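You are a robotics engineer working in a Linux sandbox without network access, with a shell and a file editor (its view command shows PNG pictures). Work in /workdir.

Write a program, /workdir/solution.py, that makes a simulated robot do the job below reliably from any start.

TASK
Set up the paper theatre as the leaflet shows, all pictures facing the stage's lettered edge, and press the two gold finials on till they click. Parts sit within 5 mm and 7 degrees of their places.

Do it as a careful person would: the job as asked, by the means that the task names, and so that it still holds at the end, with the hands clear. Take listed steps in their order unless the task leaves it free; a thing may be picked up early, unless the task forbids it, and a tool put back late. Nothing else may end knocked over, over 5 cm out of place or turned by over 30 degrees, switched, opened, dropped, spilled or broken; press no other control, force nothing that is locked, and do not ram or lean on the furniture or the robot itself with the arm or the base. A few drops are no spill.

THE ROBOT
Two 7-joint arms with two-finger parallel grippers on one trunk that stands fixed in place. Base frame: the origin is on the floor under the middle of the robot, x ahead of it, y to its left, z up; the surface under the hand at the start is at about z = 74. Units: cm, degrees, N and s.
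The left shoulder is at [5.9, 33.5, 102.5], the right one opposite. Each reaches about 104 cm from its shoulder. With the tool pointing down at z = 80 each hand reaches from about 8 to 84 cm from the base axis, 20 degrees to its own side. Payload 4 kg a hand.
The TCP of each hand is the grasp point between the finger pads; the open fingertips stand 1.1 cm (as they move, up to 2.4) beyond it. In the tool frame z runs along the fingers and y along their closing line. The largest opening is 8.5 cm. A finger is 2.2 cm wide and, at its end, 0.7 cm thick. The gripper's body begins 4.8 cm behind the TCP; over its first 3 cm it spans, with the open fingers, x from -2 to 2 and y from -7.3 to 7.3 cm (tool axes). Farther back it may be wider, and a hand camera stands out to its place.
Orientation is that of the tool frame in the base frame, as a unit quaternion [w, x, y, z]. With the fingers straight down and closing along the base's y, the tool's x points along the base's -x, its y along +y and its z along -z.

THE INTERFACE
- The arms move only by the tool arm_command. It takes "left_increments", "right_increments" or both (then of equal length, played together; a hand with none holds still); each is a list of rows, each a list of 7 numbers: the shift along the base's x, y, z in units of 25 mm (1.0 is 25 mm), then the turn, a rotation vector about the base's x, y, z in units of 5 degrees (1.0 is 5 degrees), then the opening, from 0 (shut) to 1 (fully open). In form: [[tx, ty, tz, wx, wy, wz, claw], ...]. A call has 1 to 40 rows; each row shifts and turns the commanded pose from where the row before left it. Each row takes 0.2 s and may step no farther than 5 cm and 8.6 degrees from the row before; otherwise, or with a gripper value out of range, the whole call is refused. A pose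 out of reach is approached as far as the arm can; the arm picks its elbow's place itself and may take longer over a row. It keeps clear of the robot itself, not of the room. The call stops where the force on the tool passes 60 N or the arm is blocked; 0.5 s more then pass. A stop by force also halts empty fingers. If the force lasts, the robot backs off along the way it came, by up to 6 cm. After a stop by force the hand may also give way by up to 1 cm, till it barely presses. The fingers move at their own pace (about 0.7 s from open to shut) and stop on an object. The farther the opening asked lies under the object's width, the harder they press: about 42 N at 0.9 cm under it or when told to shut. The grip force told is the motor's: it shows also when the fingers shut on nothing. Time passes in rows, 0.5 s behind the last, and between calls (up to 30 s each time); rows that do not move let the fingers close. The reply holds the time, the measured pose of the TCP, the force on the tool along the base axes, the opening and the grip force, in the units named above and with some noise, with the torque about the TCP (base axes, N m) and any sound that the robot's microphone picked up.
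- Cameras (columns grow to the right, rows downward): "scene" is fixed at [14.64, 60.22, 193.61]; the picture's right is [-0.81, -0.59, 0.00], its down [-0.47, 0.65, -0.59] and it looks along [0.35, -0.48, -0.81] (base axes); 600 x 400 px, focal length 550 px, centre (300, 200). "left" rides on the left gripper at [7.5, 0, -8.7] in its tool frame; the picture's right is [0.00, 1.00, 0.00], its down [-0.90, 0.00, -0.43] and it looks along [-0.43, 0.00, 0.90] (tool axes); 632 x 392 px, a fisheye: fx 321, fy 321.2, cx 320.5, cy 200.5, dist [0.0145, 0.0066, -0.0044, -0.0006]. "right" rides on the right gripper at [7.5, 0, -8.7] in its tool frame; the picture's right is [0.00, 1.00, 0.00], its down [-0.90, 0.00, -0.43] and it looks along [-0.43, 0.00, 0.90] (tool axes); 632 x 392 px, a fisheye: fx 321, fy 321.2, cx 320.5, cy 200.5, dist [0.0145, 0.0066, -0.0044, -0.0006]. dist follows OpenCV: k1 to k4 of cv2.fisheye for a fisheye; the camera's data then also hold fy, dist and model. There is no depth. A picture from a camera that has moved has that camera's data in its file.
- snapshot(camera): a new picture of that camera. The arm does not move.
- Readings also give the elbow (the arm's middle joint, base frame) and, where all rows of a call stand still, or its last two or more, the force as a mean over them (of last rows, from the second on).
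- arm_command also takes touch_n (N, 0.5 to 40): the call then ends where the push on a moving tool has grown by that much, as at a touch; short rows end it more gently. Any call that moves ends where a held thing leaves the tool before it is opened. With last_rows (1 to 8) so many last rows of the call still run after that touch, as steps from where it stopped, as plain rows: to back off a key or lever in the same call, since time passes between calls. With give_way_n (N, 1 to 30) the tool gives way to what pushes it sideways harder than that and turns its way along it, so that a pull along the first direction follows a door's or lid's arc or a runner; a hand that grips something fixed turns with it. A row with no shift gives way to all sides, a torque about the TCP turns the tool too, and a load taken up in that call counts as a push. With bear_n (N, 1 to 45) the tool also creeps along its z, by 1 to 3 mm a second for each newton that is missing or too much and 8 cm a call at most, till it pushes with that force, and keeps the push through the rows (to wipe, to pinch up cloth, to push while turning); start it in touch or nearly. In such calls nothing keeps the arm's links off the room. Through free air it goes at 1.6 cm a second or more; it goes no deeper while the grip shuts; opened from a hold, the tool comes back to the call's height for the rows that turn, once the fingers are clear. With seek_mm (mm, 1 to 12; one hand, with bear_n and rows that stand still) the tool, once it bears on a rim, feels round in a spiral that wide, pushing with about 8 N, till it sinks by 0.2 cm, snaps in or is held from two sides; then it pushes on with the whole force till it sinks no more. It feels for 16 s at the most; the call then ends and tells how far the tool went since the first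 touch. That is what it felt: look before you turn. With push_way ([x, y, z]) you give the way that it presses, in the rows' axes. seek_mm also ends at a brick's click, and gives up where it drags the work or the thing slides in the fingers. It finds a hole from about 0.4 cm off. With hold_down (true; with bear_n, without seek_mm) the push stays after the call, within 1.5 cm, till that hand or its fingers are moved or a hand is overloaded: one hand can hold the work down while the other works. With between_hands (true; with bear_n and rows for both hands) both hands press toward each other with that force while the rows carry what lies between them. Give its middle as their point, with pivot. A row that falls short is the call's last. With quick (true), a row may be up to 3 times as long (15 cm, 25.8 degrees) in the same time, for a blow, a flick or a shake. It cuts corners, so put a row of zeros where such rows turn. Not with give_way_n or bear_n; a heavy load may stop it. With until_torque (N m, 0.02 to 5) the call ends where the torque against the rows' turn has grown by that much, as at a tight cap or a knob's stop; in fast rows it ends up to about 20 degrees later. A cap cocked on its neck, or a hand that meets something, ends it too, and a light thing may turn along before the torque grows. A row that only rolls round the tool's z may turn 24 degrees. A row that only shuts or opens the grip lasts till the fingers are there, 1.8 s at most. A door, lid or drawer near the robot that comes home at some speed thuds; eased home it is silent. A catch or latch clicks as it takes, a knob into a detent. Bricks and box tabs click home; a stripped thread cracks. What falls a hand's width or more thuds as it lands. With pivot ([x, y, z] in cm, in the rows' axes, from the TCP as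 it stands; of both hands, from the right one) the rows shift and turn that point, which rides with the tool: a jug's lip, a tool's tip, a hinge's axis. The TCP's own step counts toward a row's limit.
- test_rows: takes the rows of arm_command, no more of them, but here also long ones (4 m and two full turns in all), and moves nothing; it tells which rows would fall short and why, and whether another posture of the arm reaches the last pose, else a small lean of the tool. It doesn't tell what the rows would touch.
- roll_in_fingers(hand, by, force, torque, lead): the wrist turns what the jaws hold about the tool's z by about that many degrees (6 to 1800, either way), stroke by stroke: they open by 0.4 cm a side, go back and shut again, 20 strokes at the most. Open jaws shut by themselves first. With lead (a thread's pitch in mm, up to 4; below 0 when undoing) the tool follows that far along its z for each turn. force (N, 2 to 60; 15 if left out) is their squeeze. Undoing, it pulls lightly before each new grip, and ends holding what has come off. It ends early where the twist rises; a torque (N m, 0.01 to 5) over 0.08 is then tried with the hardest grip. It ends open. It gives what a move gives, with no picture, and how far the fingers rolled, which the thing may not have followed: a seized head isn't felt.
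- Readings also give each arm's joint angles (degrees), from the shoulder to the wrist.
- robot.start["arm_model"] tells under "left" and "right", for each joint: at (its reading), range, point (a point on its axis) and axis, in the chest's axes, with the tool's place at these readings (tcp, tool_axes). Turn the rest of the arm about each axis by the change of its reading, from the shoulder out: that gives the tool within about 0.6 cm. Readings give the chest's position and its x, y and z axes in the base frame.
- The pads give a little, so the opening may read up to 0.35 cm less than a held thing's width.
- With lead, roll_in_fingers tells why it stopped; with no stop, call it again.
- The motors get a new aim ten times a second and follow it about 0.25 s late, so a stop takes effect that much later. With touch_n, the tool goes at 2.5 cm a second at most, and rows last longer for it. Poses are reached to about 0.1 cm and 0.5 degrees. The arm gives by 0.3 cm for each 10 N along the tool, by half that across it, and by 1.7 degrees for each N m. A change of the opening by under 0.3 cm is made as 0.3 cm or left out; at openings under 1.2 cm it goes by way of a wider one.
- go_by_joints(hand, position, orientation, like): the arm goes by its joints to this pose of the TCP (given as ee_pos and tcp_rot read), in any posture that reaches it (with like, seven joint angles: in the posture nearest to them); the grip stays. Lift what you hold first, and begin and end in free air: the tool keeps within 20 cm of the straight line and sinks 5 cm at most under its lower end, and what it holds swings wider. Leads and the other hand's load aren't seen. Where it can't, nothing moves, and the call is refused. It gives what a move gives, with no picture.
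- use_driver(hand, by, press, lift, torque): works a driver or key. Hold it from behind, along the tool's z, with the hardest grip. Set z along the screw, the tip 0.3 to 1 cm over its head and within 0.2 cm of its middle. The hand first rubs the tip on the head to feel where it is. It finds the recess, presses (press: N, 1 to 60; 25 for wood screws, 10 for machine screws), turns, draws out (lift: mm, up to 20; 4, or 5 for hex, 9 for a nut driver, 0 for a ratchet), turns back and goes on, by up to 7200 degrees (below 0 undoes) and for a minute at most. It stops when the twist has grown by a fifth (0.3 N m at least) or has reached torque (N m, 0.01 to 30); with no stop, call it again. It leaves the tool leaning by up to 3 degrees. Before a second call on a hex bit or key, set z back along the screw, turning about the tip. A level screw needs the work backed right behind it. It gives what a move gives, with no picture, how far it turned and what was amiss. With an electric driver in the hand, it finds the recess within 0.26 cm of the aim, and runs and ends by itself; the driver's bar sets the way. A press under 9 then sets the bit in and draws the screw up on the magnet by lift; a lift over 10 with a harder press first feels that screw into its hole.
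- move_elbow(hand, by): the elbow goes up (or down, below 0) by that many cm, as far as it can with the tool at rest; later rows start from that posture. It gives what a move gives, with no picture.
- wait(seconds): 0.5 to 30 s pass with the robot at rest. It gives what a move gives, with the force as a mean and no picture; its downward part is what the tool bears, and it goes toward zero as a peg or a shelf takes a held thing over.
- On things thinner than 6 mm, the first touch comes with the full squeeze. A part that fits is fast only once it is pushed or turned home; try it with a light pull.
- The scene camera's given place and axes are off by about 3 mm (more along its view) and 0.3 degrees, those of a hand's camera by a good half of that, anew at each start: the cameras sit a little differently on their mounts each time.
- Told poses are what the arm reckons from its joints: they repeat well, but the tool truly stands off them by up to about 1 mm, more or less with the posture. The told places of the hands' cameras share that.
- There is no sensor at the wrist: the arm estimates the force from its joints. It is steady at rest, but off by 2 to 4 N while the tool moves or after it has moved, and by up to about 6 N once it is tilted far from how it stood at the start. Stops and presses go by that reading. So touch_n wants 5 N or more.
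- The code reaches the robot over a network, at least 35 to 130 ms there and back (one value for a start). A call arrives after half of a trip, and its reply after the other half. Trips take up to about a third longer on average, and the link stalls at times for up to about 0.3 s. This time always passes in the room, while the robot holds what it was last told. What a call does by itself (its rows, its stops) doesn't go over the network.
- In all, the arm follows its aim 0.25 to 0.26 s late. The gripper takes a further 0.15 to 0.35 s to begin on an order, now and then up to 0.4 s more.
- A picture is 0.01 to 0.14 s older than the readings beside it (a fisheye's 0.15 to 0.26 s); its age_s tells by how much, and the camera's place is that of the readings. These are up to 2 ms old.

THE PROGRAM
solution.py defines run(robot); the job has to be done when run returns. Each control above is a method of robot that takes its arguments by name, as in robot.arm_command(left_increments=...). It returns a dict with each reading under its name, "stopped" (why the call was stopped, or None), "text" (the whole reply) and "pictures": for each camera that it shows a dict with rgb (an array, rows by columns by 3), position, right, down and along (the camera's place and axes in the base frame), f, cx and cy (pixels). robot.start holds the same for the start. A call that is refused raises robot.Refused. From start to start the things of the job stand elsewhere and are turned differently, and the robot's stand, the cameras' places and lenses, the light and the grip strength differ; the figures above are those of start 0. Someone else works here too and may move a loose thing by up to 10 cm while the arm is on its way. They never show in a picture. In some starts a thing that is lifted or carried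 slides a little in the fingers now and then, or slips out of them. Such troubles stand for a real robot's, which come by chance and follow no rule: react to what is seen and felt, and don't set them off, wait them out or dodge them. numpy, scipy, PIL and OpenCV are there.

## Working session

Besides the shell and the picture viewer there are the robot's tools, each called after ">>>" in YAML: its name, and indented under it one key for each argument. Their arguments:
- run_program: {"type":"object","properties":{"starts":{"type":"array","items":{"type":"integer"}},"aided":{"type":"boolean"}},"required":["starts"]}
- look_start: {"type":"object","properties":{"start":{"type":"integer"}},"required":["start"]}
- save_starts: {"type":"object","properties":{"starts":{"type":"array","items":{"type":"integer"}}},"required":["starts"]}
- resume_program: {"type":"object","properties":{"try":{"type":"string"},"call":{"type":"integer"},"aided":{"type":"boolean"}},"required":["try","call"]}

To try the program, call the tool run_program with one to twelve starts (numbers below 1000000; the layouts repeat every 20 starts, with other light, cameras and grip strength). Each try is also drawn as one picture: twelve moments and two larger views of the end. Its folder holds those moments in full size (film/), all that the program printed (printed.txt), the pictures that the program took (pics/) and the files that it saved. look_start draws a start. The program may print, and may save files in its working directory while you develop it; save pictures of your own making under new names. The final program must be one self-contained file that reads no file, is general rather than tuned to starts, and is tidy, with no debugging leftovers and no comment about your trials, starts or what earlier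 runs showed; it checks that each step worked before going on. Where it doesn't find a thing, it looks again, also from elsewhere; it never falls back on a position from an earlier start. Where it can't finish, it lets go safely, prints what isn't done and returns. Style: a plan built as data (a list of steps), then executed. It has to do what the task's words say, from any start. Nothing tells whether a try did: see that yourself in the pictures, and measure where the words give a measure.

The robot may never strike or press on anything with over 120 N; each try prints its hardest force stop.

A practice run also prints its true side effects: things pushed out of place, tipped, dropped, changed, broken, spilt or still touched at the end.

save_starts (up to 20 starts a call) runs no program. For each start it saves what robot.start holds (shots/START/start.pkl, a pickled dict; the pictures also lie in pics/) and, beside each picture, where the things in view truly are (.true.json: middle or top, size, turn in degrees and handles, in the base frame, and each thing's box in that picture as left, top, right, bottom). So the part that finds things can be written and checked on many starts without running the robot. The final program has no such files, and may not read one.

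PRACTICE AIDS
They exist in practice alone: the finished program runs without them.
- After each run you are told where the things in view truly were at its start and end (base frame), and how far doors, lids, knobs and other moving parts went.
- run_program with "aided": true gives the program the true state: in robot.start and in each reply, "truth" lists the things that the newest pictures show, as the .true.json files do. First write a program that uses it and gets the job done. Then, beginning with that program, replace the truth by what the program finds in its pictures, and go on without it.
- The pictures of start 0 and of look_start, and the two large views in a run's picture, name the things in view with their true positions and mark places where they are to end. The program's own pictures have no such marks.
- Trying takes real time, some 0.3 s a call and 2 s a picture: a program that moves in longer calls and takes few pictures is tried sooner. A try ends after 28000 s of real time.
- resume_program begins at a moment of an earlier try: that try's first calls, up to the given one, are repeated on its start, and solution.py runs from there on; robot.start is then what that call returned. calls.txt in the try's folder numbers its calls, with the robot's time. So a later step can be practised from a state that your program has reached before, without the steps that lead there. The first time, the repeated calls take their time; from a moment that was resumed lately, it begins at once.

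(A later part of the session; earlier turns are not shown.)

```bash
cd /workdir && sed -n 1,85p src/d_parts.py
```

```text
# ---------------------------------------------------------------- the kit

TABLE_Z = 74.0
TAB = 1.2                       # how deep a tab or a post's foot sits in a board
STAGE_SIZE, BOARD_SIZE = (29.0, 20.5, 3.0), (26.0, 30.0, 1.6)
POST_RADIUS, PEG_RADIUS, POST_SHOULDER, POST_HEIGHT, POST_DEPTH = 0.7, 0.4, 16.8, 19.0, 2.0
POST_X, POST_Y = 12.5, -7.85    # the post holes in the stage, along its lettered edge
BAR = (13.8, 1.0, 1.0)          # half length, half width and thickness of the arch's bar
BAND = (15.63, 16.03)           # the gold band round a post
BALL_RADIUS, BALL_HEIGHT = 1.09, 1.5
COLLAR_RADIUS, NECK_RADIUS, COLLAR_HEIGHT, SOCKET_RADIUS = 0.85, 0.75, 0.7, 0.42

CREAM, WHITE, GRASS, LEAF = (205, 195, 170), (200, 198, 188), (95, 135, 55), (65, 120, 60)
RED, BROWN, YELLOW, PINK = (175, 58, 46), (115, 75, 45), (205, 170, 35), (200, 85, 140)
PURPLE, FIR, SKY, SAND = (100, 50, 125), (45, 100, 80), (110, 145, 170), (205, 178, 125)
BRIGHTER, DARKER, FROM_RED, FROM_GOLD = (1, 0, 0), (-1, 0, 0), (0.3, -1, -0.35), (0, -0.35, -1)


def oval(x, z, across, up, angle=0.0, arc=360):
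    steps = np.radians(np.linspace(0, arc, 33))[:32 if arc == 360 else 33]
    flat = np.stack([across * np.cos(steps), up * np.sin(steps)], 1)
    return flat @ turn(2, angle)[:2, :2].T + (x, z)


def dome(x, z, across, up):
    return oval(x, z, across, up, arc=180)


def panel(x0, x1, z0, z1):
    return np.array([(x0, z0), (x1, z0), (x1, z1), (x0, z1)], float)


def gable(half, z0, z1):
    return np.array([(-half, z0), (half, z0), (0, z1)], float)


def petals(colour, z, count, radius, length, width):
    angles = 90 + np.arange(count) * 360 / count
    return [(colour, oval(radius * np.cos(np.radians(a)), z + radius * np.sin(np.radians(a)), length, width, a))
            for a in angles]


TUFT = [(GRASS, dome(0, 1.3, 2.2, 0.9))]
STALK = TUFT + [(LEAF, panel(-0.27, 0.27, 2.2, 5.0))] + [(LEAF, oval(1.12 * s, 3.2, 1.27, 0.5, 33 * s)) for s in (-1, 1)]

# What each cut-out shows, back to front, and the point (x, z) of it that fingers take.
PICTURES = {
    "backdrop": [(SKY, np.concatenate([[(-10.85, 1.3), (10.85, 1.3)], dome(0, 13.1, 10.85, 3.1)])),
                 ((110, 140, 65), dome(-4.3, 1.3, 6.3, 4.0)), (GRASS, dome(4.8, 1.3, 5.8, 3.0)),
                 (YELLOW, oval(0, 13.1, 1.5, 1.5)), (WHITE, oval(-6.2, 13.35, 2.4, 0.8)),
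                 (WHITE, oval(-6.6, 13.95, 1.2, 0.8)), (WHITE, oval(6.0, 13.5, 2.4, 0.8)),
                 (WHITE, oval(5.6, 14.1, 1.2, 0.8))],
    "apple tree": TUFT + [(BROWN, panel(-0.6, 0.6, 2.2, 6.0)), ((95, 150, 70), oval(0, 8.95, 2.9, 3.45))]
                  + [(RED, oval(x, z, 0.42, 0.42)) for x, z in ((0, 8.7), (-1.4, 7.9), (1, 7.1), (1.6, 9.5), (-0.8, 10.5))],
    "cottage": [((190, 115, 50), panel(-2.6, 2.6, 1.3, 6.6)), ((130, 65, 45), gable(2.95, 6.55, 9.95)),
                ((55, 90, 125), panel(-0.65, 0.65, 1.3, 3.95)), ((200, 190, 130), panel(-1.9, -0.7, 4.55, 6.0)),
                ((200, 190, 130), panel(0.7, 1.9, 4.55, 6.0)), ((200, 190, 130), oval(0, 7.8, 0.5, 0.5))],
    "fir tree": TUFT + [(BROWN, panel(-0.52, 0.52, 2.15, 2.8)), (FIR, gable(2.85, 2.75, 7.6)),
                        (FIR, gable(2.35, 5.35, 10.1)), (FIR, gable(1.7, 7.95, 12.5))],
    "pink flower": STALK + petals(PINK, 6.35, 5, 1.35, 1.08, 0.85) + [(YELLOW, oval(0, 6.35, 0.55, 0.55))],
    "tulip": STALK + [(PURPLE, oval(0.72 * s, 6.4, 1.1, 1.85, -10 * s)) for s in (-1, 1)]
             + [(PURPLE, oval(0, 6.55, 1.0, 2.0))],
    "sunflower": STALK + petals(YELLOW, 6.35, 10, 1.5, 0.93, 0.52) + [(BROWN, oval(0, 6.35, 0.92, 0.92))],
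    "snail": [(SAND, dome(0, 1.3, 2.7, 1.0)), ((150, 100, 55), oval(-0.4, 3.45, 1.8, 1.85)),
              (SAND, oval(2.1, 2.7, 0.62, 1.25, -12))],
    "toadstool": [(GRASS, dome(0, 1.3, 2.15, 0.62)), (CREAM, panel(-0.72, 0.72, 1.9, 2.9)), (RED, dome(0, 2.88, 2.62, 2.5))]
                 + [(WHITE, oval(x, z, 0.3, 0.3)) for x, z in ((-1.4, 3.7), (1.4, 3.7), (0, 4.5), (-0.1, 3.4))],
    "arch": [(RED, dome(0, 1.25, 9.9, 3.35)), ((215, 195, 145), oval(0, 2.8, 4.4, 1.05))],
}
HANDLES = {"backdrop": (0, 13.6), "apple tree": (0, 9.6), "cottage": (0, 7.0), "fir tree": (0, 9.3),
           "pink flower": (0, 6.4), "tulip": (0, 6.5), "sunflower": (0, 6.4), "snail": (-0.3, 3.4),
           "toadstool": (0, 3.3), "arch": (0, 2.7)}

# Where the kit's two boards carry their parts: (x, y, z, yaw) on each board's top.
BOARDS = {
    "scenery board": {"backdrop": (0, 11, -TAB), "cottage": (6.5, 3, -TAB), "fir tree": (-4.5, 3, -TAB),
                      "sunflower": (-3, -4, -TAB), "tulip": (7.5, -4, -TAB), "toadstool": (4, -11, -TAB)},
    "arch board": {"apple tree": (-8.5, 9, -TAB), "pink flower": (-8.5, 0.5, -TAB), "snail": (-8.5, -8, -TAB),
                   "first post": (0.5, 3.5, -TAB), "second post": (0.5, 10.5, -TAB), "arch": (8.3, 0, 1.2, -90)},
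}
RAILS = Boxes.spanning((5.8, 10.8, -8.5, -7.5, 0, 1.2), (5.8, 10.8, 7.5, 8.5, 0, 1.2))

# The stage's slots, (x, y) on its top with the lettered edge toward -y, as the leaflet fills them.
```

```bash
cd /workdir && cat src/e_motion.py
```

```text
# ---------------------------------------------------------------- the scene

# The room that the hands leave to the right wall, the leaflet and the kit till they have been seen.
UNSEEN_WALL = -56.0
UNSEEN_LEAFLET = Boxes.spanning((-34, 34, 0, 20, 0, 31)).moved(placed(80, 0, TABLE_Z, -90) @ turn(0, -32))
UNSEEN_KIT = Boxes.spanning((38, 110, -60, 60, TABLE_Z, TABLE_Z + 21))


def bulk_of(things):
    return sum((thing.boxes.moved(thing.pose) for thing in things), Boxes())


class Scene:
    """The room and the kit, as last seen."""

    def __init__(self):
        self.wall, self.leaflet = UNSEEN_WALL, Leaflet()
        self.stage = Slab("stage", STAGE_SIZE, WOOD_TO_TABLE, STAGE_HOLLOWS)
        self.boards = [Slab(name, BOARD_SIZE, GREY_TO_TABLE, extras=RAILS if "arch" in BOARDS[name] else Boxes())
                       for name in BOARDS]
        self.slabs = [self.stage, *self.boards]
        self.parts = {part.name: part for part in [*map(CutOut, SLOTS), *map(Post, POSTS), Arch(), *map(Finial, FINIALS)]}
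        for part in self.parts.values():
            self.return_to_board(part)

    def return_to_board(self, part):
        """Expects the part where the kit's boards carry it."""
        for board in self.boards:
            if part.name in BOARDS[board.name]:
                part.base, part.local = board, placed(*BOARDS[board.name][part.name])

    def standing(self, *but):
        """The parts whose places are known."""
        return [part for part in self.parts.values() if part.pose is not None and part not in but]

    def riders(self, slab):
        return [part for part in self.parts.values() if part.base is slab]

    def place_of(self, part):
        """Where a part belongs: in the stage, or on the pegs as they were seen to lean."""
        place = self.stage.pose @ PLACES[part.name]
        posts = [self.parts[post] for post, finial in zip(POSTS, FINIALS) if part.name in (finial, "arch")]
        if not posts or any(post.base is not self.stage for post in posts):
            return place
        pegs = apply(inverse(place), [apply(post.pose, POST_HEIGHT * UP) for post in posts])
        return place @ placed(*pegs.mean(0)[:2], 0, np.degrees((pegs[0, 1] - pegs[-1, 1]) / (2 * POST_X)))

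    def ground(self, spots):
        """The height of the table or slab under each of these points."""
        heights = np.full(len(spots), TABLE_Z)
        for slab in self.slabs:
            local = apply(inverse(slab.pose), np.insert(spots[:, :2], 2, slab.top, 1))
            heights[(np.abs(local) < slab.size / 2).all(1)] = slab.top
        return heights

    def furniture(self):
        room = Boxes.spanning((15, 130, -100, 150, TABLE_Z - 10, TABLE_Z), (-50, 130, self.wall - 30, self.wall, 0, 250))
        room += UNSEEN_LEAFLET if self.leaflet.pose is None else bulk_of([self.leaflet])
        return room + (UNSEEN_KIT if any(slab.pose is None for slab in self.slabs) else bulk_of(self.slabs))

    def screens(self, *but):
        """What may hide a thing from a camera."""
        slabs = [slab for slab in self.slabs if slab.pose is not None and slab not in but]
        return bulk_of(self.standing(*but)) + bulk_of(slabs).moved(shift(z=-0.2))


# ---------------------------------------------------------------- planning moves

STRIDE, SWING = 1.5, 2.7        # spacing of the poses that are checked along a way
TIGHT, ROOMY = 0.2, 1.5         # clearance wanted next to the work and on the way
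LEAST_SPARE = 0.5               # how much the arm stays short of its full stretch
FOREARM_ROLL = 11               # degrees a row; beyond that the elbow's way can't be foreseen
LINK_RADIUS = 7.5
KIT_TOP = 98.0


class Arm:
    """One arm: its last readings, the pose it was sent to, its camera, and its load (at 'carried' in the tool's frame)."""

    def __init__(self, hand, start):
        self.hand, self.lens = hand, start["pictures"][hand]
        self.chain = Chain(start["arm_model"][hand], pose_from_axes(start["chest position"], start["chest axes"]))
        self.read(start)
        self.camera, self.mount = inverse(self.tool) @ told_pose(self.lens), np.zeros(6)
        self.sent, self.asked, self.load, self.carried = self.tool, min(self.opening, 8.5), None, None

    def read(self, reply):
        self.tool = pose_of(reply[f"{self.hand}_ee_pos"], reply[f"{self.hand}_tcp_rot"])
        self.joints = np.radians(reply[f"{self.hand}_joint angles"])
        self.opening, self.force = reply[f"{self.hand}_opening"], np.array(reply[f"{self.hand}_wrist_force"])

    def bulk(self, but=None):
        boxes = Gripper.at(self.opening).boxes
        return (boxes if self.load in (None, but) else boxes + self.load.boxes.moved(self.carried)).moved(self.tool)

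    def load_points(self):
        return None if self.load is None else apply(self.carried, self.load.points)


class Obstacles:
    """What one arm, its hand and its load must keep clear of."""

    def __init__(self, scene, other, but=()):
        parts = scene.standing(*but)
        slabs = [slab for slab in scene.slabs if slab.pose is not None]
        self.points = np.concatenate([apply(other.tool, Gripper.at(other.opening).points)]
                                     + [apply(thing.pose, thing.points) for thing in parts + slabs])
        self.solids = scene.furniture() + other.bulk()
        self.all = self.solids + bulk_of(parts)
        self.links = along_links(other.chain.forward(other.joints)[1])

    def clearance(self, tool, opening, load=None):
        gripper = Gripper.at(opening)
        near = apply(inverse(tool), self.points)
        near = near[(np.abs(near - (3, 0, -15)) < (10.5, 9.5, 21)).all(1)]
        least = min(2.0, gripper.boxes.distance(near), self.solids.distance(apply(tool, gripper.points)))
        return least if load is None else min(least, self.all.distance(apply(tool, load)))

    def link_room(self, places):
        links = along_links(places)
        return min(self.all.distance(links), norm(links[:, None] - self.links).min() - LINK_RADIUS) - LINK_RADIUS


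def ways(start, goal, upright):
    """Corners of ways between two aims, ever higher and nearer to the robot; upright ones travel with the tool plumb."""
    if not upright:
        yield [start, goal]
    low, tried = min(start[2], goal[2]), set()
    detours = product((1.5, 4, 7, 10, 13, 16, 20, 24, 29, 35), (0, 8, 16, 28))
    for rise, back in sorted(detours, key=lambda detour: 2 * detour[0] + 1.5 * detour[1]):
        up, over = start.copy(), goal.copy()
        up[2], over[2] = max(start[2], min(low + rise, 118)), max(goal[2], min(low + rise, 118))
        if (up[2], over[2], back) not in tried:
            tried.add((up[2], over[2], back))
            near = [(aim - (np.clip(aim[0] - 38, 0, back), 0, 0, 0, 0, 0)) * (1, 1, 1, 1, not upright, not upright)
                    for aim in (up, over)]
            yield [start, up, *near, over, goal]


def clear_poses(chain, corners, clearance, tight):
    """Poses for the rows along these corners, closer together in narrow places; None if something is in the way."""
    aims, ends = [corners[0]], set()
    for start, end in zip(corners, corners[1:]):
        count = int(np.ceil(max(norm((end - start)[:3]) / STRIDE, norm((end - start)[3:]) / SWING) - 1e-6))
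        aims += list(np.linspace(start, end, count + 1)[1:])
        ends.add(len(aims) - 1)
    poses, rooms = {}, {}
    for index in sorted(range(1, len(aims)), key=lambda index: -(index & -index)):
        pose = chain.drawn_in(tool_pose(aims[index]), LEAST_SPARE)
        away = min(0.3 * norm(pose[:2, 3] - end[:2]) + 0.04 * norm(aims[index][3:] - end[3:]) + least
                   for end, least in ((corners[0], tight), (corners[-1], TIGHT)))
        poses[index], rooms[index] = pose, clearance(pose)
        if rooms[index] < min(ROOMY, away):
            return None
    chosen, last = [], 0
    for index in range(1, len(aims)):
        if index in ends or rooms[index] < ROOMY or index - last >= 3:
            chosen += [poses[index]] * (2 if index in ends else 1)
            last = index
    return chosen


def plan_route(chain, obstacles, start, joints, goal, opening, load=None, end_room=8):
    """A free way between two tool poses that leaves the joints end_room degrees: (its poses, those joints), or None."""
    def clearance(pose):
        return obstacles.clearance(pose, opening, load)

    def joints_after(poses):
        reached = joints
        for pose in poses:
            before, (reached, places) = reached, chain.follow(reached, pose)
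            if reached is None or chain.room(reached) < joint_room or obstacles.link_room(places) < link_room:
                return None
            if np.degrees(abs(reached[4] - before[4])) > FOREARM_ROLL:
                return None
        return reached if chain.room(reached) >= end_room else None

    if chain.spare(goal) < LEAST_SPARE or clearance(goal) < TIGHT:
        return None
    tight = min(TIGHT, clearance(start) - 0.05)
    joint_room = min(5.0, chain.room(joints) - 1)
    link_room = min(0.0, obstacles.link_room(chain.forward(joints)[1]) - 0.5)
    first, last = aim_of(start), aim_of(goal)
    nearest = wrap(last[3] - first[3])
    tilted = max(abs(first[4]), abs(last[4])) > 25
    for spin, upright in product((nearest, nearest - np.copysign(360, nearest)), (False, True) if tilted else (False,)):
        last[3], misfits = first[3] + spin, 0
        if abs(np.degrees(joints[6]) + chain.roll_sense * spin) > 260:
            continue
        for corners in ways(first, last, upright):
            poses = clear_poses(chain, corners, clearance, tight)
            if poses is not None:
                reached, misfits = joints_after(poses), misfits + 1
                if reached is not None:
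                    return poses, reached
                if misfits >= 3:
                    break
    return None


# ---------------------------------------------------------------- the robot

RESTS = {"left": tool_pose((40, 40, 105, 60, 0, 0)), "right": tool_pose((39, -36, 105, -60, 0, 0))}


class Rig:
    """The robot's arms and cameras, and the scene as they have seen it."""

    def __init__(self, robot):
        self.robot, self.scene = robot, Scene()
        self.arms = {hand: Arm(hand, robot.start) for hand in HANDS}

    def other(self, arm):
        return self.arms[OTHER[arm.hand]]

    def obstacles(self, arm, *but):
        return Obstacles(self.scene, self.other(arm), but)

    def view(self, picture, mount=np.zeros(6)):
        return View(picture, mount, sum((arm.bulk(arm.load) for arm in self.arms.values()), Boxes()))

    def snapshot(self, arm):
        return self.view(self.robot.snapshot(camera=arm.hand)["pictures"][arm.hand], arm.mount)

    def command(self, arm, moves, **options):
        """Plays moves (a shift and a rotation vector each). Only a call that feels its way may end early."""
        steps = []
        for move in np.array(moves, float).reshape(-1, 6):
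            count = int(np.ceil(max(norm(move[:3]) / 4.9, norm(move[3:]) / 8.5, 1)))
            steps += [move / count] * count
        for first in range(0, len(steps), 40):
            rows = [[*(step / (2.5, 2.5, 2.5, 5, 5, 5)).tolist(), float(arm.asked / 8.5)] for step in steps[first:first + 40]]
            try:
                reply = self.robot.arm_command(**{f"{arm.hand}_increments": rows}, **options)
            except self.robot.Refused as refusal:
                raise Trouble(f"a move was refused: {refusal}")
            for step in steps[first:first + 40]:
                arm.sent = shift(*arm.sent[:3, 3] + step[:3]) @ nudge((0, 0, 0, *step[3:])) @ shift(*-arm.sent[:3, 3]) @ arm.sent
            for each in self.arms.values():
                each.read(reply)
            if reply["stopped"] or "bear_n" in options or gap(arm.sent, arm.tool)[0] > 1.5:
                arm.sent = arm.tool
            if arm.load is not None and arm.opening < 0.5 * arm.load.thickness:
                lost, arm.load = arm.load, None
                raise Trouble(f"the {lost.name} slipped out of the fingers")
            if reply["stopped"]:
                if not options:
                    raise Trouble(reply["stopped"])
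                break
        return reply

    def drive(self, arm, poses, still=0, **options):
        """Moves through tool poses."""
        moves = [[*(after[:3, 3] - before[:3, 3]), *rotvec(after @ inverse(before))]
                 for before, after in zip([arm.sent, *poses], poses)]
        return self.command(arm, moves + [np.zeros(6)] * still, **options)

    def slide(self, arm, offset, stride=1.0, **options):
        """Moves straight, by so many cm a row."""
        count = max(1, int(np.ceil(norm(offset) / stride)))
        return self.command(arm, [[*(np.array(offset) / count), 0, 0, 0]] * count, **options)

    def bear_down(self, arm, force, rows=8, **options):
        return self.command(arm, np.zeros((rows, 6)), bear_n=force, push_way=[0, 0, -1], **options)

    def set_opening(self, arm, opening):
        if abs(opening - arm.asked) > 0.05:
            arm.asked = opening
            self.command(arm, np.zeros(6))

    def route(self, arm, goal):
        return plan_route(arm.chain, self.obstacles(arm), arm.tool, arm.joints, goal, arm.opening, arm.load_points())

    def follow(self, arm, poses, feel=0.0):
        """Moves along a route; over its last so many cm it stops at a touch."""
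        far = [index + 1 for index, pose in enumerate(poses) if gap(pose, poses[-1])[0] >= feel]
        split = far[-1] if far else 0
        if split:
            self.drive(arm, poses[:split], still=0 if feel else 1)
        if poses[split:] and self.drive(arm, poses[split:], touch_n=12)["stopped"]:
            raise Trouble(f"the {arm.hand} hand touched something on its way")
        if poses and gap(poses[-1], arm.tool)[0] > 1.5:
            raise Trouble(f"the {arm.hand} arm fell short")

    def go(self, arm, *goals, feel=0.0):
        """Goes to the first of these poses to which there is a free way."""
        for goal in goals:
            route = self.route(arm, goal)
            if route is not None:
                self.follow(arm, route[0], feel)
                return goal
        raise Trouble(f"the {arm.hand} hand has no free way")

    def raise_elbow(self, arm):
        """The elbow drifts outward over many moves; this brings it back up, away from the wall."""
        if arm.chain.sag(arm.joints) > 3 and abs(np.degrees(arm.joints[6])) > 120:
            self.rest(arm)
        sag = arm.chain.sag(arm.joints)
        if sag > 3:
            arm.read(self.robot.move_elbow(hand=arm.hand, by=float(sag - 0.7)))

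    def back_off(self, arm):
        """Draws the hand straight up till it and its load are above the kit."""
        rise = KIT_TOP - arm.bulk().outline()[:, 2].min()
        if rise > 1 and self.obstacles(arm).clearance(arm.tool, arm.opening, arm.load_points()) < 2:
            self.drive(arm, [arm.chain.drawn_in(raised(arm.tool, height), LEAST_SPARE)
                             for height in np.linspace(0, min(rise, 12), 9)[1:]], touch_n=20)

    def rest(self, arm):
        """Takes the hand out of the other's way."""
        if gap(arm.tool, RESTS[arm.hand])[0] > 2:
            self.go(arm, RESTS[arm.hand])
```

```bash
cd /workdir && cat src/f_looking.py
```

```text
# ---------------------------------------------------------------- looking

# From where a thing is best seen: the direction from it to the eye, and how far off.
Sight = namedtuple("Sight", "bearing elevation distance")
WORK_AREA = (36, 92, -56, 60)
SURVEYS = ({"left": (52, 17, 104, 0, 5, 0), "right": (52, -19, 104, 0, 5, 0)},
           {"left": (46, 36, 106, -15, 10, 0), "right": (48, -6, 106, 0, 10, 0)},
           {"left": (48, 6, 106, 0, 10, 0), "right": (46, -36, 106, 15, 10, 0)})


def front_of(pose):
    """The bearing toward which a part's picture faces."""
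    return yaw_of(pose) - 90


def toward_arm(arm, pose):
    """The bearing from a pose to the arm's shoulder."""
    x, y, _ = arm.chain.shoulder - pose[:3, 3]
    return np.degrees(np.arctan2(y, x))


def outlooks(rig, arm, thing, pose, sight, near):
    """Tool poses from which the hand's camera would see a thing well: the best, and likest to near, first."""
    screens = rig.scene.screens(thing) + rig.other(arm).bulk(thing)
    own, near, target = Gripper.at(arm.opening).boxes, aim_of(near), apply(pose, thing.focus)

    @cache
    def seen_from(swerve, rise, farther):
        facing = turn(2, sight.bearing + swerve) @ turn(1, -min(sight.elevation + rise, 88))
        eye = target + (sight.distance + farther) * facing[:3, 0]
        points = apply(pose, thing.edges(apply(inverse(pose), eye)).points)
        some = points[::len(points) // 40 + 1]
        return eye, some[~screens.hide(eye, some)], len(points) / max(len(some), 1), len(points)

    def cost(option):
        swerve, rise, farther, spin, tilt = option
        return abs(swerve) / 300 + abs(rise) / 200 + farther / 80 + abs(spin) / 600 + abs(tilt - 0.5 * near[4]) / 500

    waiting, whole = [], max(seen_from(0, 0, 0)[3], 1)
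    options = product((0, -20, 20, -40, 40), (0, 12, -12, 24), (0, 5, 11),
                      (0, -30, 30, -60, 60, -90, 90, -135, 135, 180), (0, 20, -20, 40, -40))
    for index, option in enumerate(sorted(options, key=cost)):
        while waiting and waiting[0][0] <= cost(option):
            yield heappop(waiting)[2]
        eye, points, weight, _ = seen_from(*option[:3])
        tool = tool_pose((0, 0, 0, near[3] + option[3], option[4], 0))
        tool[:3, 3] = eye - (tool @ arm.camera)[:3, 3]
        if len(points) and arm.chain.spare(tool) > 1.5 and arm.chain.ease(tool) > 8:
            camera = Camera(arm.lens, tool @ arm.camera, own.moved(tool))
            share = min(1.0, weight * (camera.sees(points) & camera.frames(camera.project(points), 25)).sum() / whole)
            if share > 0.3:
                heappush(waiting, (cost(option) + 0.7 * (1 - share), index, tool))
    while waiting:
        yield heappop(waiting)[2]


def look_at(rig, arm, thing, sight, near=None, pose=None):
    """Takes the hand to where it sees the thing, and gives its view."""
    obstacles = rig.obstacles(arm)
    tools = outlooks(rig, arm, thing, thing.pose if pose is None else pose, sight, arm.tool if near is None else near)
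    for tool in islice((tool for tool in tools if obstacles.clearance(tool, arm.opening) > 1.0), 25):
        route = rig.route(arm, tool)
        if route is not None:
            rig.follow(arm, route[0])
            return rig.snapshot(arm)
    raise Trouble(f"the {arm.hand} hand can't get a view of the {thing.name}")


def dressed(scene, slab):
    """The edges of a slab together with those of the parts on it, as a function of the eye."""
    riders = scene.riders(slab)

    def edges(eye):
        sets = []
        for thing, local in [(slab, np.eye(4))] + [(part, part.local) for part in riders]:
            own = thing.edges(apply(inverse(local), eye)).moved(local)
            others = sum((part.boxes.moved(part.local) for part in riders if part is not thing),
                         Boxes() if thing is slab else slab.boxes.moved(shift(z=-0.2)))
            sets.append(own.only(~others.hide(eye, own.points)))
        return Edges.joined(sets)

    return edges


def around(pose, shifts, turns):
    return np.array([pose @ placed(x, y, 0, yaw) for yaw, x, y in product(turns, shifts, shifts)])


def find_slabs(scene, views):
    """Searches the whole table for the stage and the boards, which it tells apart by what stands on them."""
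    found = {}
    for kind in ([scene.stage], scene.boards):
        rim, rated = partial(slab_edges, kind[0].size, kind[0].to_table), []
        for pose in sweep_level(views, rim(50 * UP), kind[0].top, WORK_AREA, range(0, 180, 3)):
            near = around(pose, np.arange(-2.4, 2.5, 0.4), range(-4, 5, 2))
            fit = fit_pose(rim, near[match_poses(rim, near, views, 0.4).argmax()], views, (1, 1, 0, 0, 0, 3), (0.6, 0.3))
            for slab, flip in product(kind if fit.count > 25 else (), (0, 180)):
                whole = fit_pose(dressed(scene, slab), fit.pose @ turn(2, flip), views, (0.5, 0.5, 0, 0, 0, 1), (0.3, 0.15))
                stayed = slab.pose is not None and gap(whole.pose, slab.pose)[0] < 15 and gap(whole.pose, slab.pose)[1] < 60
                if whole.share > 0.25:
                    rated.append((whole.share * whole.count * (3 if stayed else 1), slab, whole.pose))
        for _, slab, pose in sorted(rated, key=lambda entry: -entry[0]):
            if slab not in found and all(gap(pose, other)[0] > 20 for other in found.values()):
                found[slab] = pose
    return found


def find_room(scene, views):
    """Finds the leaflet, and the right wall by the end of the green table top."""
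    poses = [placed(x, y, TABLE_Z, yaw) for x, y, yaw
             in product(np.arange(75, 97, 1.5), np.arange(-21, 22, 1.5), range(-105, -74, 3))]
    scores = match_poses(scene.leaflet.edges, poses, views, 1.0, most=60)
    fit = fit_pose(scene.leaflet.edges, poses[scores.argmax()], views, (2, 2, 0, 0, 0, 4), (1.2, 0.6, 0.3))
    if scores.max() > 0.35 and fit.share > 0.3:
        scene.leaflet.put(fit.pose)
    end = Edges.line((40, 0, 0), (95, 0, 0), (0, -1, 0), (0, 1, 0.3), 0.0, spacing=1.0)
    poses = [shift(0, y, TABLE_Z) for y in np.arange(-74, -50, 0.5)]
    scores = match_poses(lambda eye: end, poses, views, 1.2, scene.screens())
    if scores.max() > 0.4:
        scene.wall = poses[scores.argmax()][1, 3] + 0.5


def gold_balls(scene, view, screens):
    """The gold balls that one view shows lying about: (how sure, middle)."""
    _, reddish, yellowish = np.moveaxis(view.tones, -1, 0)
    gold = np.clip((yellowish - 0.9) / 0.5, 0, 1) * np.clip((0.95 - np.abs(reddish - 0.6)) / 0.3, 0, 1)
    gold = cv2.GaussianBlur(gold.astype(np.float32), (0, 0), 1.5)
    spots = np.stack(np.meshgrid(np.arange(25, 105, 0.4), np.arange(-68, 68, 0.4), 0), -1).reshape(-1, 3)
    spots[:, 2] = scene.ground(spots) + BALL_RADIUS
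    spots = spots[sample(gold, view.project(spots))[:, 0] > 0.3]
    spots = spots[view.sees(spots + 0.5 * UP) & ~screens.hide(view.eye, spots + 0.5 * UP, 0.4)]
    if not len(spots):
        return []
    toward = unit(view.eye - spots)
    first, angle = unit(np.cross(toward, (0.6, 0.8, 0.01)))[:, None], np.arange(12)[:, None] * np.pi / 6
    ring = np.cos(angle) * first + np.sin(angle) * np.cross(toward[:, None], first)
    inside, outside = (sample(gold, view.project(spots[:, None] + radius * ring))[..., 0].mean(1) for radius in (0.75, 1.7))
    scores, balls = inside - outside, []
    while scores.max() > 0.3:
        best = scores.argmax()
        fit = fit_pose(Finial.ball, shift(*spots[best]), [view], (0.5, 0.5, 0.3, 0, 0, 0), (0.5, 0.25), screens)
        if fit.share > 0.4 and fit.count > 9:
            balls.append((scores[best] * fit.count, fit.pose[:3, 3]))
        scores[norm(np.cross(spots - spots[best], toward[best])) < 2.0] = 0
    return balls


def spot_finials(rig, views):
    """Notes where the loose finials lie; one that isn't in sight stays where it was last seen."""
    scene, held = rig.scene, [arm.load for arm in rig.arms.values()]
    loose = [part for part in map(scene.parts.get, FINIALS) if part.base is not scene.stage and part not in held]
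    screens = scene.screens(*loose) + (Boxes() if scene.leaflet.pose is None else bulk_of([scene.leaflet]))
    seen = sorted((ball for view in views for ball in gold_balls(scene, view, screens)), key=lambda ball: -ball[0])
    hidden = [part.pose[:3, 3] for part in loose if part.pose is not None
              and not any(view.sees(part.pose[None, :3, 3] + 0.5 * UP, screens)[0] for view in views)]
    balls = []
    for ball in [middle for _, middle in seen] + hidden:
        if len(balls) < len(loose) and all(norm(ball - other) > 2.1 for other in balls):
            balls.append(ball)
    for part in loose:
        if part.pose is not None:
            balls.sort(key=lambda ball: norm(ball - part.pose[:3, 3]))
        part.put(shift(*balls.pop(0)) if balls else None)


def survey(rig):
    """Looks over the table from above, from further places as long as something is missing."""
    views, arms = [], [arm for arm in rig.arms.values() if arm.load is None]
    for arm in rig.arms.values():
        if arm not in arms:
            rig.rest(arm)
    for aims in SURVEYS:
        for arm in sorted(arms, key=lambda arm: -abs(aims[arm.hand][1])):
            rig.go(arm, *(shift(z=rise) @ tool_pose(aims[arm.hand]) for rise in (0, 5)))
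            rig.set_opening(arm, 8.5)
        views += [rig.snapshot(arm) for arm in arms]
        found = find_slabs(rig.scene, views)
        if len(found) == len(rig.scene.slabs):
            for slab, pose in found.items():
                slab.put(pose)
            find_room(rig.scene, views + [rig.view(rig.robot.snapshot(camera="scene")["pictures"]["scene"])])
            return spot_finials(rig, views)
    raise Trouble("the stage and the two boards aren't all to be seen")


def calibrate(rig, hand):
    """Learns how the hand's camera sits on its mount, by seeing the stage from four sides."""
    arm, stage, side = rig.arms[hand], rig.scene.stage, 1 if hand == "left" else -1
    rig.rest(rig.other(arm))
    rig.set_opening(arm, 8.5)
    views = []
    for quarter, (x, y) in enumerate(((-8, 7), (0, -2), (-5, 7), (0, -2))):
        aims = [(*stage.pose[:3, 3] + (x, side * y, height), side * 90 * quarter, 0, 0) for height in (13, 18, 24)]
        rig.go(arm, *(arm.chain.drawn_in(tool_pose(aim), 2.0) for aim in aims))
        views.append(rig.snapshot(arm))
    edges = dressed(rig.scene, stage)
    fits = [fit_pose(edges, stage.pose @ turn(2, flip), views, (1, 1, 0, 0, 0, 3), (0.6, 0.3)) for flip in (0, 180)]
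    mount, fit = fit_mount(edges, max(fits, key=lambda fit: fit.count).pose, views, arm.mount)
    if fit.share < 0.45:
        raise Trouble("the stage isn't where it was seen")
    arm.mount = mount
    stage.put(fit.pose)


def track(rig, slab, view, *held):
    """Takes the slab's pose anew from a close view."""
    screens = rig.scene.screens(slab, *rig.scene.riders(slab)) + sum(held, Boxes())
    fit = fit_pose(dressed(rig.scene, slab), slab.pose, [view], (0.5, 0.5, 0, 0, 0, 1), (0.5, 0.25, 0.1), screens)
    if fit.share < 0.3 or fit.count < 20:
        raise Trouble(f"the {slab.name} isn't where it was seen")
    slab.put(fit.pose)


def measure(rig, part, views, guess, leeway):
    """The part's pose near a guess, or None if it isn't seen there."""
    fit = fit_pose(part.edges, guess, views, leeway, (0.5, 0.25, 0.1), rig.scene.screens(part))
    return fit.pose if fit.share > 0.35 and fit.count > 15 else None


def measure_finial(rig, part, views, middle):
    """The pose of a finial whose ball is near this point, whichever way it is turned; None if there is none."""
    screens = rig.scene.screens(part)
    ball = fit_pose(part.ball, shift(*middle), views, (0.4, 0.4, 0.4, 0, 0, 0), (0.6, 0.3), screens).pose
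    turns = [ball @ turn(2, 137.5 * index) @ turn(1, np.degrees(np.arccos(1 - (index + 0.5) / 60))) for index in range(120)]
    scores = np.array([match_poses(part.edges, [pose], views, 0.1, screens)[0] for pose in turns])
    fits = [fit_pose(part.edges, turns[index], views, part.leeway, (0.3, 0.15, 0.1), screens) for index in np.argsort(-scores)[:4]]
    best = max(fits, key=lambda fit: fit.share * fit.count)
    return best.pose if best.share > 0.5 and best.count > 15 else None
```

```bash
cd /workdir && cat src/g_skills.py src/h_plan.py
```

```text
# ---------------------------------------------------------------- taking and setting parts

PLAY = 1.2                      # how much wider than a part the fingers stand around it
LIFT = 2.0                      # how far a part is drawn straight up out of its board

Hold = namedtuple("Hold", "merit take grip opening")        # the tool's pose in the base frame and in the part's


def rated_poses(arm, obstacles, part, pose, grip, rise, most_cost):
    """The tool poses for one grip on the variants of a part's pose: (merit, tool pose), the best first."""
    found, yaw = [], aim_of(arm.tool)[3]
    for variant, cost in part.variants:
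        tool = pose @ variant @ grip
        spare, ease = arm.chain.spare(raised(tool, rise)), arm.chain.ease(tool)
        if cost > most_cost or spare < LEAST_SPARE + 0.1 or ease < 0 or cost and any(merit > 4 - cost for merit, _ in found):
            continue
        room = obstacles.clearance(tool, part.thickness + PLAY)
        if room > TIGHT + 0.05:
            swing = abs(wrap(aim_of(tool)[3] - yaw))
            found.append((1.5 * min(room, 1.2) + 0.3 * min(spare, 4) + min(ease / 30, 1) - cost - swing / 300, tool))
    return sorted(found, key=lambda entry: -entry[0])


def holds_on(rig, arm, part):
    """The ways to take a part that stands upright."""
    obstacles = rig.obstacles(arm, part)
    return [Hold(merit + rating, take, grip, part.thickness + PLAY + 0.4 * abs(aim_of(inverse(part.pose) @ take)[5]))
            for grip, merit in part.grips for rating, take in rated_poses(arm, obstacles, part, part.pose, grip, LIFT, 7)[:3]]


def choose_hold(rig, arm, part, holds):
    """The best of these holds by which the part can also be set in its place, or None."""
    around, others, rise = rig.obstacles(arm), rig.obstacles(arm, part), part.depth + 1
    options = [(hold.merit + rating, index, put) for index, hold in enumerate(holds)
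               for rating, put in rated_poses(arm, others, part, rig.scene.place_of(part), hold.grip, rise, 2)[:4]]
    options.sort(key=lambda option: -option[0])

    @cache
    def way_to(index, end_room):
        return plan_route(arm.chain, around, arm.tool, arm.joints, holds[index].take, holds[index].opening, None, end_room)

    for end_room, most in ((22, 12), (8, 50)):
        for _, index, put in options[:most]:
            hold, there = holds[index], way_to(index, end_room)
            if there and plan_route(arm.chain, others, raised(hold.take, LIFT), there[1], raised(put, rise),
                                    part.thickness, apply(inverse(hold.grip), part.points), end_room):
                return hold
    return None


def shut_on(rig, arm, part, hold):
    """Brings the fingers around a part, shuts them and notes how it sits in them."""
    rig.set_opening(arm, hold.opening)
    rig.go(arm, hold.take, feel=4.0)
    off = inverse(arm.tool) @ hold.take
    rig.set_opening(arm, 0.0)
    if not 0.5 * part.thickness < arm.opening < part.thickness + 0.3:
        rig.set_opening(arm, part.thickness + PLAY)
        raise Trouble(f"the fingers missed the {part.name}")
    arm.load, arm.carried = part, nudge((off[0, 3], 0, off[2, 3], 0, rotvec(off)[1], 0)) @ inverse(hold.grip)
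    part.put(None)


def take(rig, arm, part):
    """Looks at a part on its board, grips it and draws it out."""
    def best_hold():
        hold = choose_hold(rig, arm, part, holds_on(rig, arm, part))
        if hold is None:
            raise Trouble(f"the {arm.hand} hand finds no grip for the {part.name}")
        return hold

    board = part.base
    rig.set_opening(arm, part.thickness + PLAY)
    rig.raise_elbow(arm)
    near = best_hold().take
    beside = front_of(part.pose) if isinstance(part, CutOut) else aim_of(near)[3] + 90
    view = look_at(rig, arm, part, Sight(beside, 52, 19), near)
    track(rig, board, view)
    pose = measure(rig, part, [view], part.pose, part.leeway)
    if pose is None:
        raise Trouble(f"the {part.name} isn't to be seen on its board")
    part.put(pose, board)
    shut_on(rig, arm, part, best_hold())
    rig.slide(arm, LIFT * UP, 0.7)


def bring_over(rig, arm):
    """Carries the load to just over its place, looks at the stage there and gives the tool's pose at the place."""
    scene, part, rise = rig.scene, arm.load, arm.load.depth + 1
    puts = rated_poses(arm, rig.obstacles(arm), part, scene.place_of(part), inverse(arm.carried), rise, 2)
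    over = rig.go(arm, *(raised(put, rise) for _, put in puts[:6]))
    put = inverse(scene.place_of(part)) @ raised(over, -rise)
    track(rig, scene.stage, rig.snapshot(arm), part.boxes.moved(arm.tool @ arm.carried))
    return scene.place_of(part) @ put


def lower_into(rig, arm, put, depth):
    """Lowers the load gently, then firmly, then feeling for the opening; tells how far short of the bottom it stays."""
    foot = arm.carried[:3, 3]
    offset = apply(put, foot) - apply(arm.tool, foot)
    entry = shift(*arm.tool[:3, 3] + offset - arm.sent[:3, 3]) @ raised(arm.sent, depth + 0.4)
    rig.drive(arm, [raised(entry, 0.4 if offset[2] > -depth - 0.8 else 0), entry])
    rig.slide(arm, -(depth + 0.48) * UP, 0.3, touch_n=8)
    for options in ({}, {"seek_mm": 3.0}):
        if 0.25 < arm.tool[2, 3] - put[2, 3] < depth + 0.25:
            rig.bear_down(arm, 14, **options)
    return arm.tool[2, 3] - put[2, 3]


def inspect_load(rig, arm):
    """Shows the load to the other hand's camera, to learn how it sits in the fingers now."""
    part, other, side = arm.load, rig.other(arm), 1 if arm.hand == "left" else -1
    shows = [placed(x, side * y, z, yaw) @ shift(*-inverse(arm.carried)[:3, 3]) @ inverse(arm.carried)
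             for z, (x, y), yaw in product((101, 108), ((36, 10), (42, 16)), 90 - side * np.array((90, 60, 115)))]
    rig.go(arm, *shows)
    rig.set_opening(other, 8.5)
    view = look_at(rig, other, part, Sight(front_of(arm.tool @ arm.carried), 25, 23), pose=arm.tool @ arm.carried)
    slides = [arm.tool @ nudge((x, 0, z, 0, angle, 0)) @ arm.carried for angle, x, z
              in product(range(-30, 31, 3), np.arange(-1.5, 1.6, 0.3), np.arange(-1.5, 2.6, 0.3))]
    guess = slides[match_poses(part.edges, slides, [view], 0.2).argmax()]
    pose = measure(rig, part, [view], guess, (1, 0.05, 1, 0, 5, 0))
    rig.rest(other)
    if pose is None:
        raise Trouble(f"the {part.name} isn't to be seen in the fingers")
    slide = inverse(arm.tool) @ pose @ inverse(arm.carried)
    arm.carried = nudge((slide[0, 3], 0, slide[2, 3], 0, rotvec(slide)[1], 0)) @ arm.carried
    return gap(slide, np.eye(4))


def let_go(rig, arm, base):
    part = arm.load
    part.put(arm.tool @ arm.carried, base)
    arm.load = None
    rig.set_opening(arm, part.thickness + PLAY)


def insert(rig, arm):
    """Sets the load in its place; where it doesn't go in, sees how it sits in the fingers now."""
    depth = arm.load.depth
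    for _ in range(3):
        if lower_into(rig, arm, bring_over(rig, arm), depth) < 0.25:
            return let_go(rig, arm, rig.scene.stage)
        rig.slide(arm, (depth + 1) * UP)
        inspect_load(rig, arm)
    raise Trouble(f"the {arm.load.name} won't go into its place")


def confirm(rig, arm, part):
    """Sees that a part stands in its place, looking again from elsewhere before it says no."""
    stage = rig.scene.stage
    bearing = front_of(stage.pose) if isinstance(part, CutOut) else toward_arm(arm, part.pose)
    for swerve in (0, 35, -35):
        view = look_at(rig, arm, part, Sight(bearing + swerve, 52, 20))
        track(rig, stage, view)
        goal = rig.scene.place_of(part)
        pose = measure(rig, part, [view], goal, np.maximum(part.leeway, (0.3, 0.1, 0.3, 2.5, 3, 0)))
        if pose is not None and gap(pose, goal)[0] < 0.4 and gap(pose, goal)[1] < 5:
            return part.put(pose, stage)
    raise Trouble(f"the {part.name} doesn't stand in its place")


def set_part(rig, hand, name):
    arm, part = rig.arms[hand], rig.scene.parts[name]
    rig.rest(rig.other(arm))
    if part.base is not rig.scene.stage:
        if arm.load is None:
            if part.pose is None:
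                rig.scene.return_to_board(part)
            take(rig, arm, part)
        insert(rig, arm)
    confirm(rig, arm, part)


def sight_posts(rig, hand):
    """The posts have play in their holes: sees from two sides how each of them leans."""
    arm, stage = rig.arms[hand], rig.scene.stage
    rig.rest(rig.other(arm))
    for post in map(rig.scene.parts.get, POSTS):
        views = [look_at(rig, arm, post, Sight(toward_arm(arm, post.pose) + swerve, 48, 20)) for swerve in (-45, 45)]
        track(rig, stage, views[-1])
        pose = measure(rig, post, views, rig.scene.place_of(post), post.leeway)
        if pose is None:
            raise Trouble(f"the {post.name} doesn't stand in its place")
        post.put(pose, stage)


# ---------------------------------------------------------------- the finials

def find_finial(rig, arm, part):
    """Finds a loose finial, and sees from close by how it lies."""
    searches = iter(FINIAL_SEARCH)
    while part.pose is None:
        aim = next(searches, None)
        if aim is None:
            raise Trouble(f"the {part.name} is nowhere to be seen")
        rig.go(arm, *(raised(tool_pose(aim), rise) for rise in (0, 5, 10)))
        spot_finials(rig, [rig.snapshot(arm)])
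    toward = toward_arm(arm, part.pose)
    views = [look_at(rig, arm, part, Sight(toward - 50, 62, 19))]
    spot_finials(rig, views)
    if part.pose is not None:
        views.append(look_at(rig, arm, part, Sight(toward + 40, 55, 16)))
        part.put(measure_finial(rig, part, views, part.pose[:3, 3]))
    if part.pose is None:
        raise Trouble(f"the {part.name} isn't where it was seen")


def holds_on_ball(rig, arm, part):
    """The ways to take a finial by its ball, the best first: the socket should point ahead and show to the camera."""
    obstacles, socket, holds = rig.obstacles(arm, part), -part.pose[:3, 2], []
    bearing = np.degrees(np.arctan2(socket[1], socket[0]))
    for swerve, tilt in product(range(0, 360, 12), range(-45, 46, 15)):
        at_ball = tool_pose((*part.pose[:3, 3], bearing + swerve, tilt, 0))
        if arm.chain.spare(raised(at_ball, LIFT + 2)) < LEAST_SPARE + 0.1 or arm.chain.ease(at_ball) < 10:
            continue
        x, y, z = socket @ at_ball[:3, :3]
        opening = 2 * max(BALL_RADIUS, BALL_HEIGHT * abs(y) + COLLAR_RADIUS * np.hypot(x, z)) + PLAY
        for beyond, aside in ((1.1, 0), (0.8, 0), (0.55, 0), (0.35, 0), (0.5, 0.55), (0.5, -0.55), (0.2, 0)):
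            take = at_ball @ shift(aside, 0, beyond - fingertip(part.thickness))
            if obstacles.clearance(take, opening) > TIGHT + 0.03:
                merit = 4 * min(beyond, 0.6) - 2 * abs(aside) - 12 * abs(y) - abs(wrap(np.degrees(np.arctan2(x, z)) - 35)) / 20
                holds.append(Hold(merit, take, inverse(part.pose) @ take, opening))
                break
    return sorted(holds, key=lambda hold: -hold.merit)


def see_ball_in_fingers(rig, arm, view):
    part = arm.load
    pose = measure_finial(rig, part, [view], (arm.tool @ arm.carried)[:3, 3])
    if pose is None:
        raise Trouble(f"the {part.name} isn't to be seen in the fingers")
    arm.carried = inverse(arm.tool) @ pose
    arm.carried[1, 3] = 0.0


def take_finial(rig, arm, part):
    """Picks a finial up, if possible so that it can go straight on to its peg."""
    rig.raise_elbow(arm)
    rig.set_opening(arm, 8.5)
    find_finial(rig, arm, part)
    holds = holds_on_ball(rig, arm, part)
    square = [hold for hold in holds if abs(hold.grip[2, 1]) < 0.1]
    around = rig.obstacles(arm)
    hold = choose_hold(rig, arm, part, square[:14]) or next(
        (hold for hold in holds[:30] if plan_route(arm.chain, around, arm.tool, arm.joints, hold.take, hold.opening)), None)
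    if hold is None:
        raise Trouble(f"the {arm.hand} hand finds no grip for the {part.name}")
    shut_on(rig, arm, part, hold)
    rig.slide(arm, LIFT * UP, 0.7)
    see_ball_in_fingers(rig, arm, rig.snapshot(arm))


def lay_down(rig, arm):
    """Lays the finial on the empty board, turned so that the next grip can be a better one."""
    part, board, obstacles, options = arm.load, rig.scene.boards[1], rig.obstacles(arm), []
    fingers = Gripper.at(part.thickness).points
    for spot, yaw, tilt in product(((-3, -7), (2, -5), (-3, 4), (3, -11)), range(0, 360, 20), range(-45, 46, 15)):
        tool = tool_pose((0, 0, 0, yaw, tilt, 0))
        pose = tool @ arm.carried
        resting = apply(pose, part.points)[:, 2].min()
        lowest = min(resting, apply(tool, fingers)[:, 2].min() - 0.12)
        tool[:3, 3] = apply(board.pose, (*spot, 0)) - (*pose[:2, 3], lowest)
        if resting - lowest < 0.35:
            options.append((min(pose[2, 2], 0) - 0.3 * (resting - lowest) + 0.15 * (pose[:2, 2] @ (0.8, -0.6)), tool))
    tools = (tool for _, tool in sorted(options, key=lambda option: -option[0])
             if arm.chain.spare(tool) > 3 and arm.chain.ease(tool) > 15 and obstacles.clearance(tool, part.thickness + PLAY) > 0.1)
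    rig.go(arm, *(raised(tool, LIFT) for tool in islice(tools, 20)))
    rig.slide(arm, (0.05 - LIFT) * UP, 0.4, touch_n=8)
    let_go(rig, arm, None)
    rig.slide(arm, LIFT * UP)


def bring_to_peg(rig, arm):
    """Carries the finial to just over its peg, seeing both on the way; gives the tool's pose at the place, or None."""
    scene, part, rise = rig.scene, arm.load, arm.load.depth + 1.5
    post = scene.parts[POSTS[FINIALS.index(part.name)]]
    puts = rated_poses(arm, rig.obstacles(arm), part, scene.place_of(part), inverse(arm.carried), rise + 4, 0)
    route = next(filter(None, (rig.route(arm, raised(put, rise + 4)) for _, put in puts[:12])), None)
    if route is None or abs(arm.carried[1, 2]) > 0.25:
        return None
    rig.follow(arm, route[0])
    views = [rig.snapshot(arm)]
    rig.slide(arm, -4 * UP)
    views.append(rig.snapshot(arm))
    see_ball_in_fingers(rig, arm, views[-1])
    pose = measure(rig, post, views, post.pose, (0.3, 0.3, 0.1, 2, 2, 0))
    if pose is None:
        raise Trouble(f"the {post.name} isn't where it was seen")
    post.put(pose, scene.stage)
    held, place = arm.tool @ arm.carried, scene.place_of(part)
    upright = nudge((0, 0, 0, *np.degrees(np.arcsin(np.cross(held[:3, 2], UP))))) @ held
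    upright[:3, 3] = place[:3, 3]
    return upright @ inverse(arm.carried)


def press_finial(rig, hand, name):
    arm, part = rig.arms[hand], rig.scene.parts[name]
    rig.rest(rig.other(arm))
    for _ in range(4):
        if arm.load is None:
            take_finial(rig, arm, part)
        put = bring_to_peg(rig, arm)
        if put is None:
            lay_down(rig, arm)
            continue
        rig.drive(arm, [raised(put, part.depth + 1.2)] * 2)
        see_ball_in_fingers(rig, arm, rig.snapshot(arm))
        rig.drive(arm, [raised(put, part.depth + 0.4)])
        log('put z', put[2, 3])
        rig.slide(arm, -(part.depth + 0.48) * UP, 0.2, touch_n=6)
        rig.snapshot(arm)
        for force in (10, 15, 20, 25, 30):
            rig.bear_down(arm, force)
            see_ball_in_fingers(rig, arm, rig.snapshot(arm))
        let_go(rig, arm, rig.scene.stage)
        return confirm(rig, arm, part)


FINIAL_SEARCH = [(x, y, 100, yaw, tilt, 0) for x, y, yaw, tilt in
                 ((58, -32, 0, 0), (72, -36, 0, 15), (58, -42, 60, 0), (66, -18, -60, 0), (42, -28, 0, 0), (44, 0, 0, 0), (66, 10, 0, 10))]


# ---------------------------------------------------------------- the job

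PLAN = [
    (survey,),
    (calibrate, "right"),
    (calibrate, "left"),
    (set_part, "left", "cottage"),
    (set_part, "left", "fir tree"),
    (set_part, "right", "apple tree"),
    (set_part, "left", "backdrop"),
    (set_part, "left", "tulip"),
    (set_part, "left", "sunflower"),
    (set_part, "right", "pink flower"),
    (set_part, "left", "toadstool"),
    (set_part, "right", "snail"),
    (set_part, "right", "first post"),
    (set_part, "right", "second post"),
    (sight_posts, "right"),
    (set_part, "right", "arch"),
    (press_finial, "right", "first finial"),
    (press_finial, "right", "second finial"),
]


def carry_out(rig, action, arguments):
    """Does one step; after trouble it backs off, looks the table over and takes the step up again."""
    for attempt in range(4):
        try:
            if attempt:
                for arm in rig.arms.values():
                    rig.back_off(arm)
                survey(rig)
            action(rig, *arguments)
            return True
        except Trouble as trouble:
            print(trouble)
    return False


def run(robot):
    rig = Rig(robot)
    for action, *arguments in PLAN:
        if not carry_out(rig, action, arguments):
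            return
```

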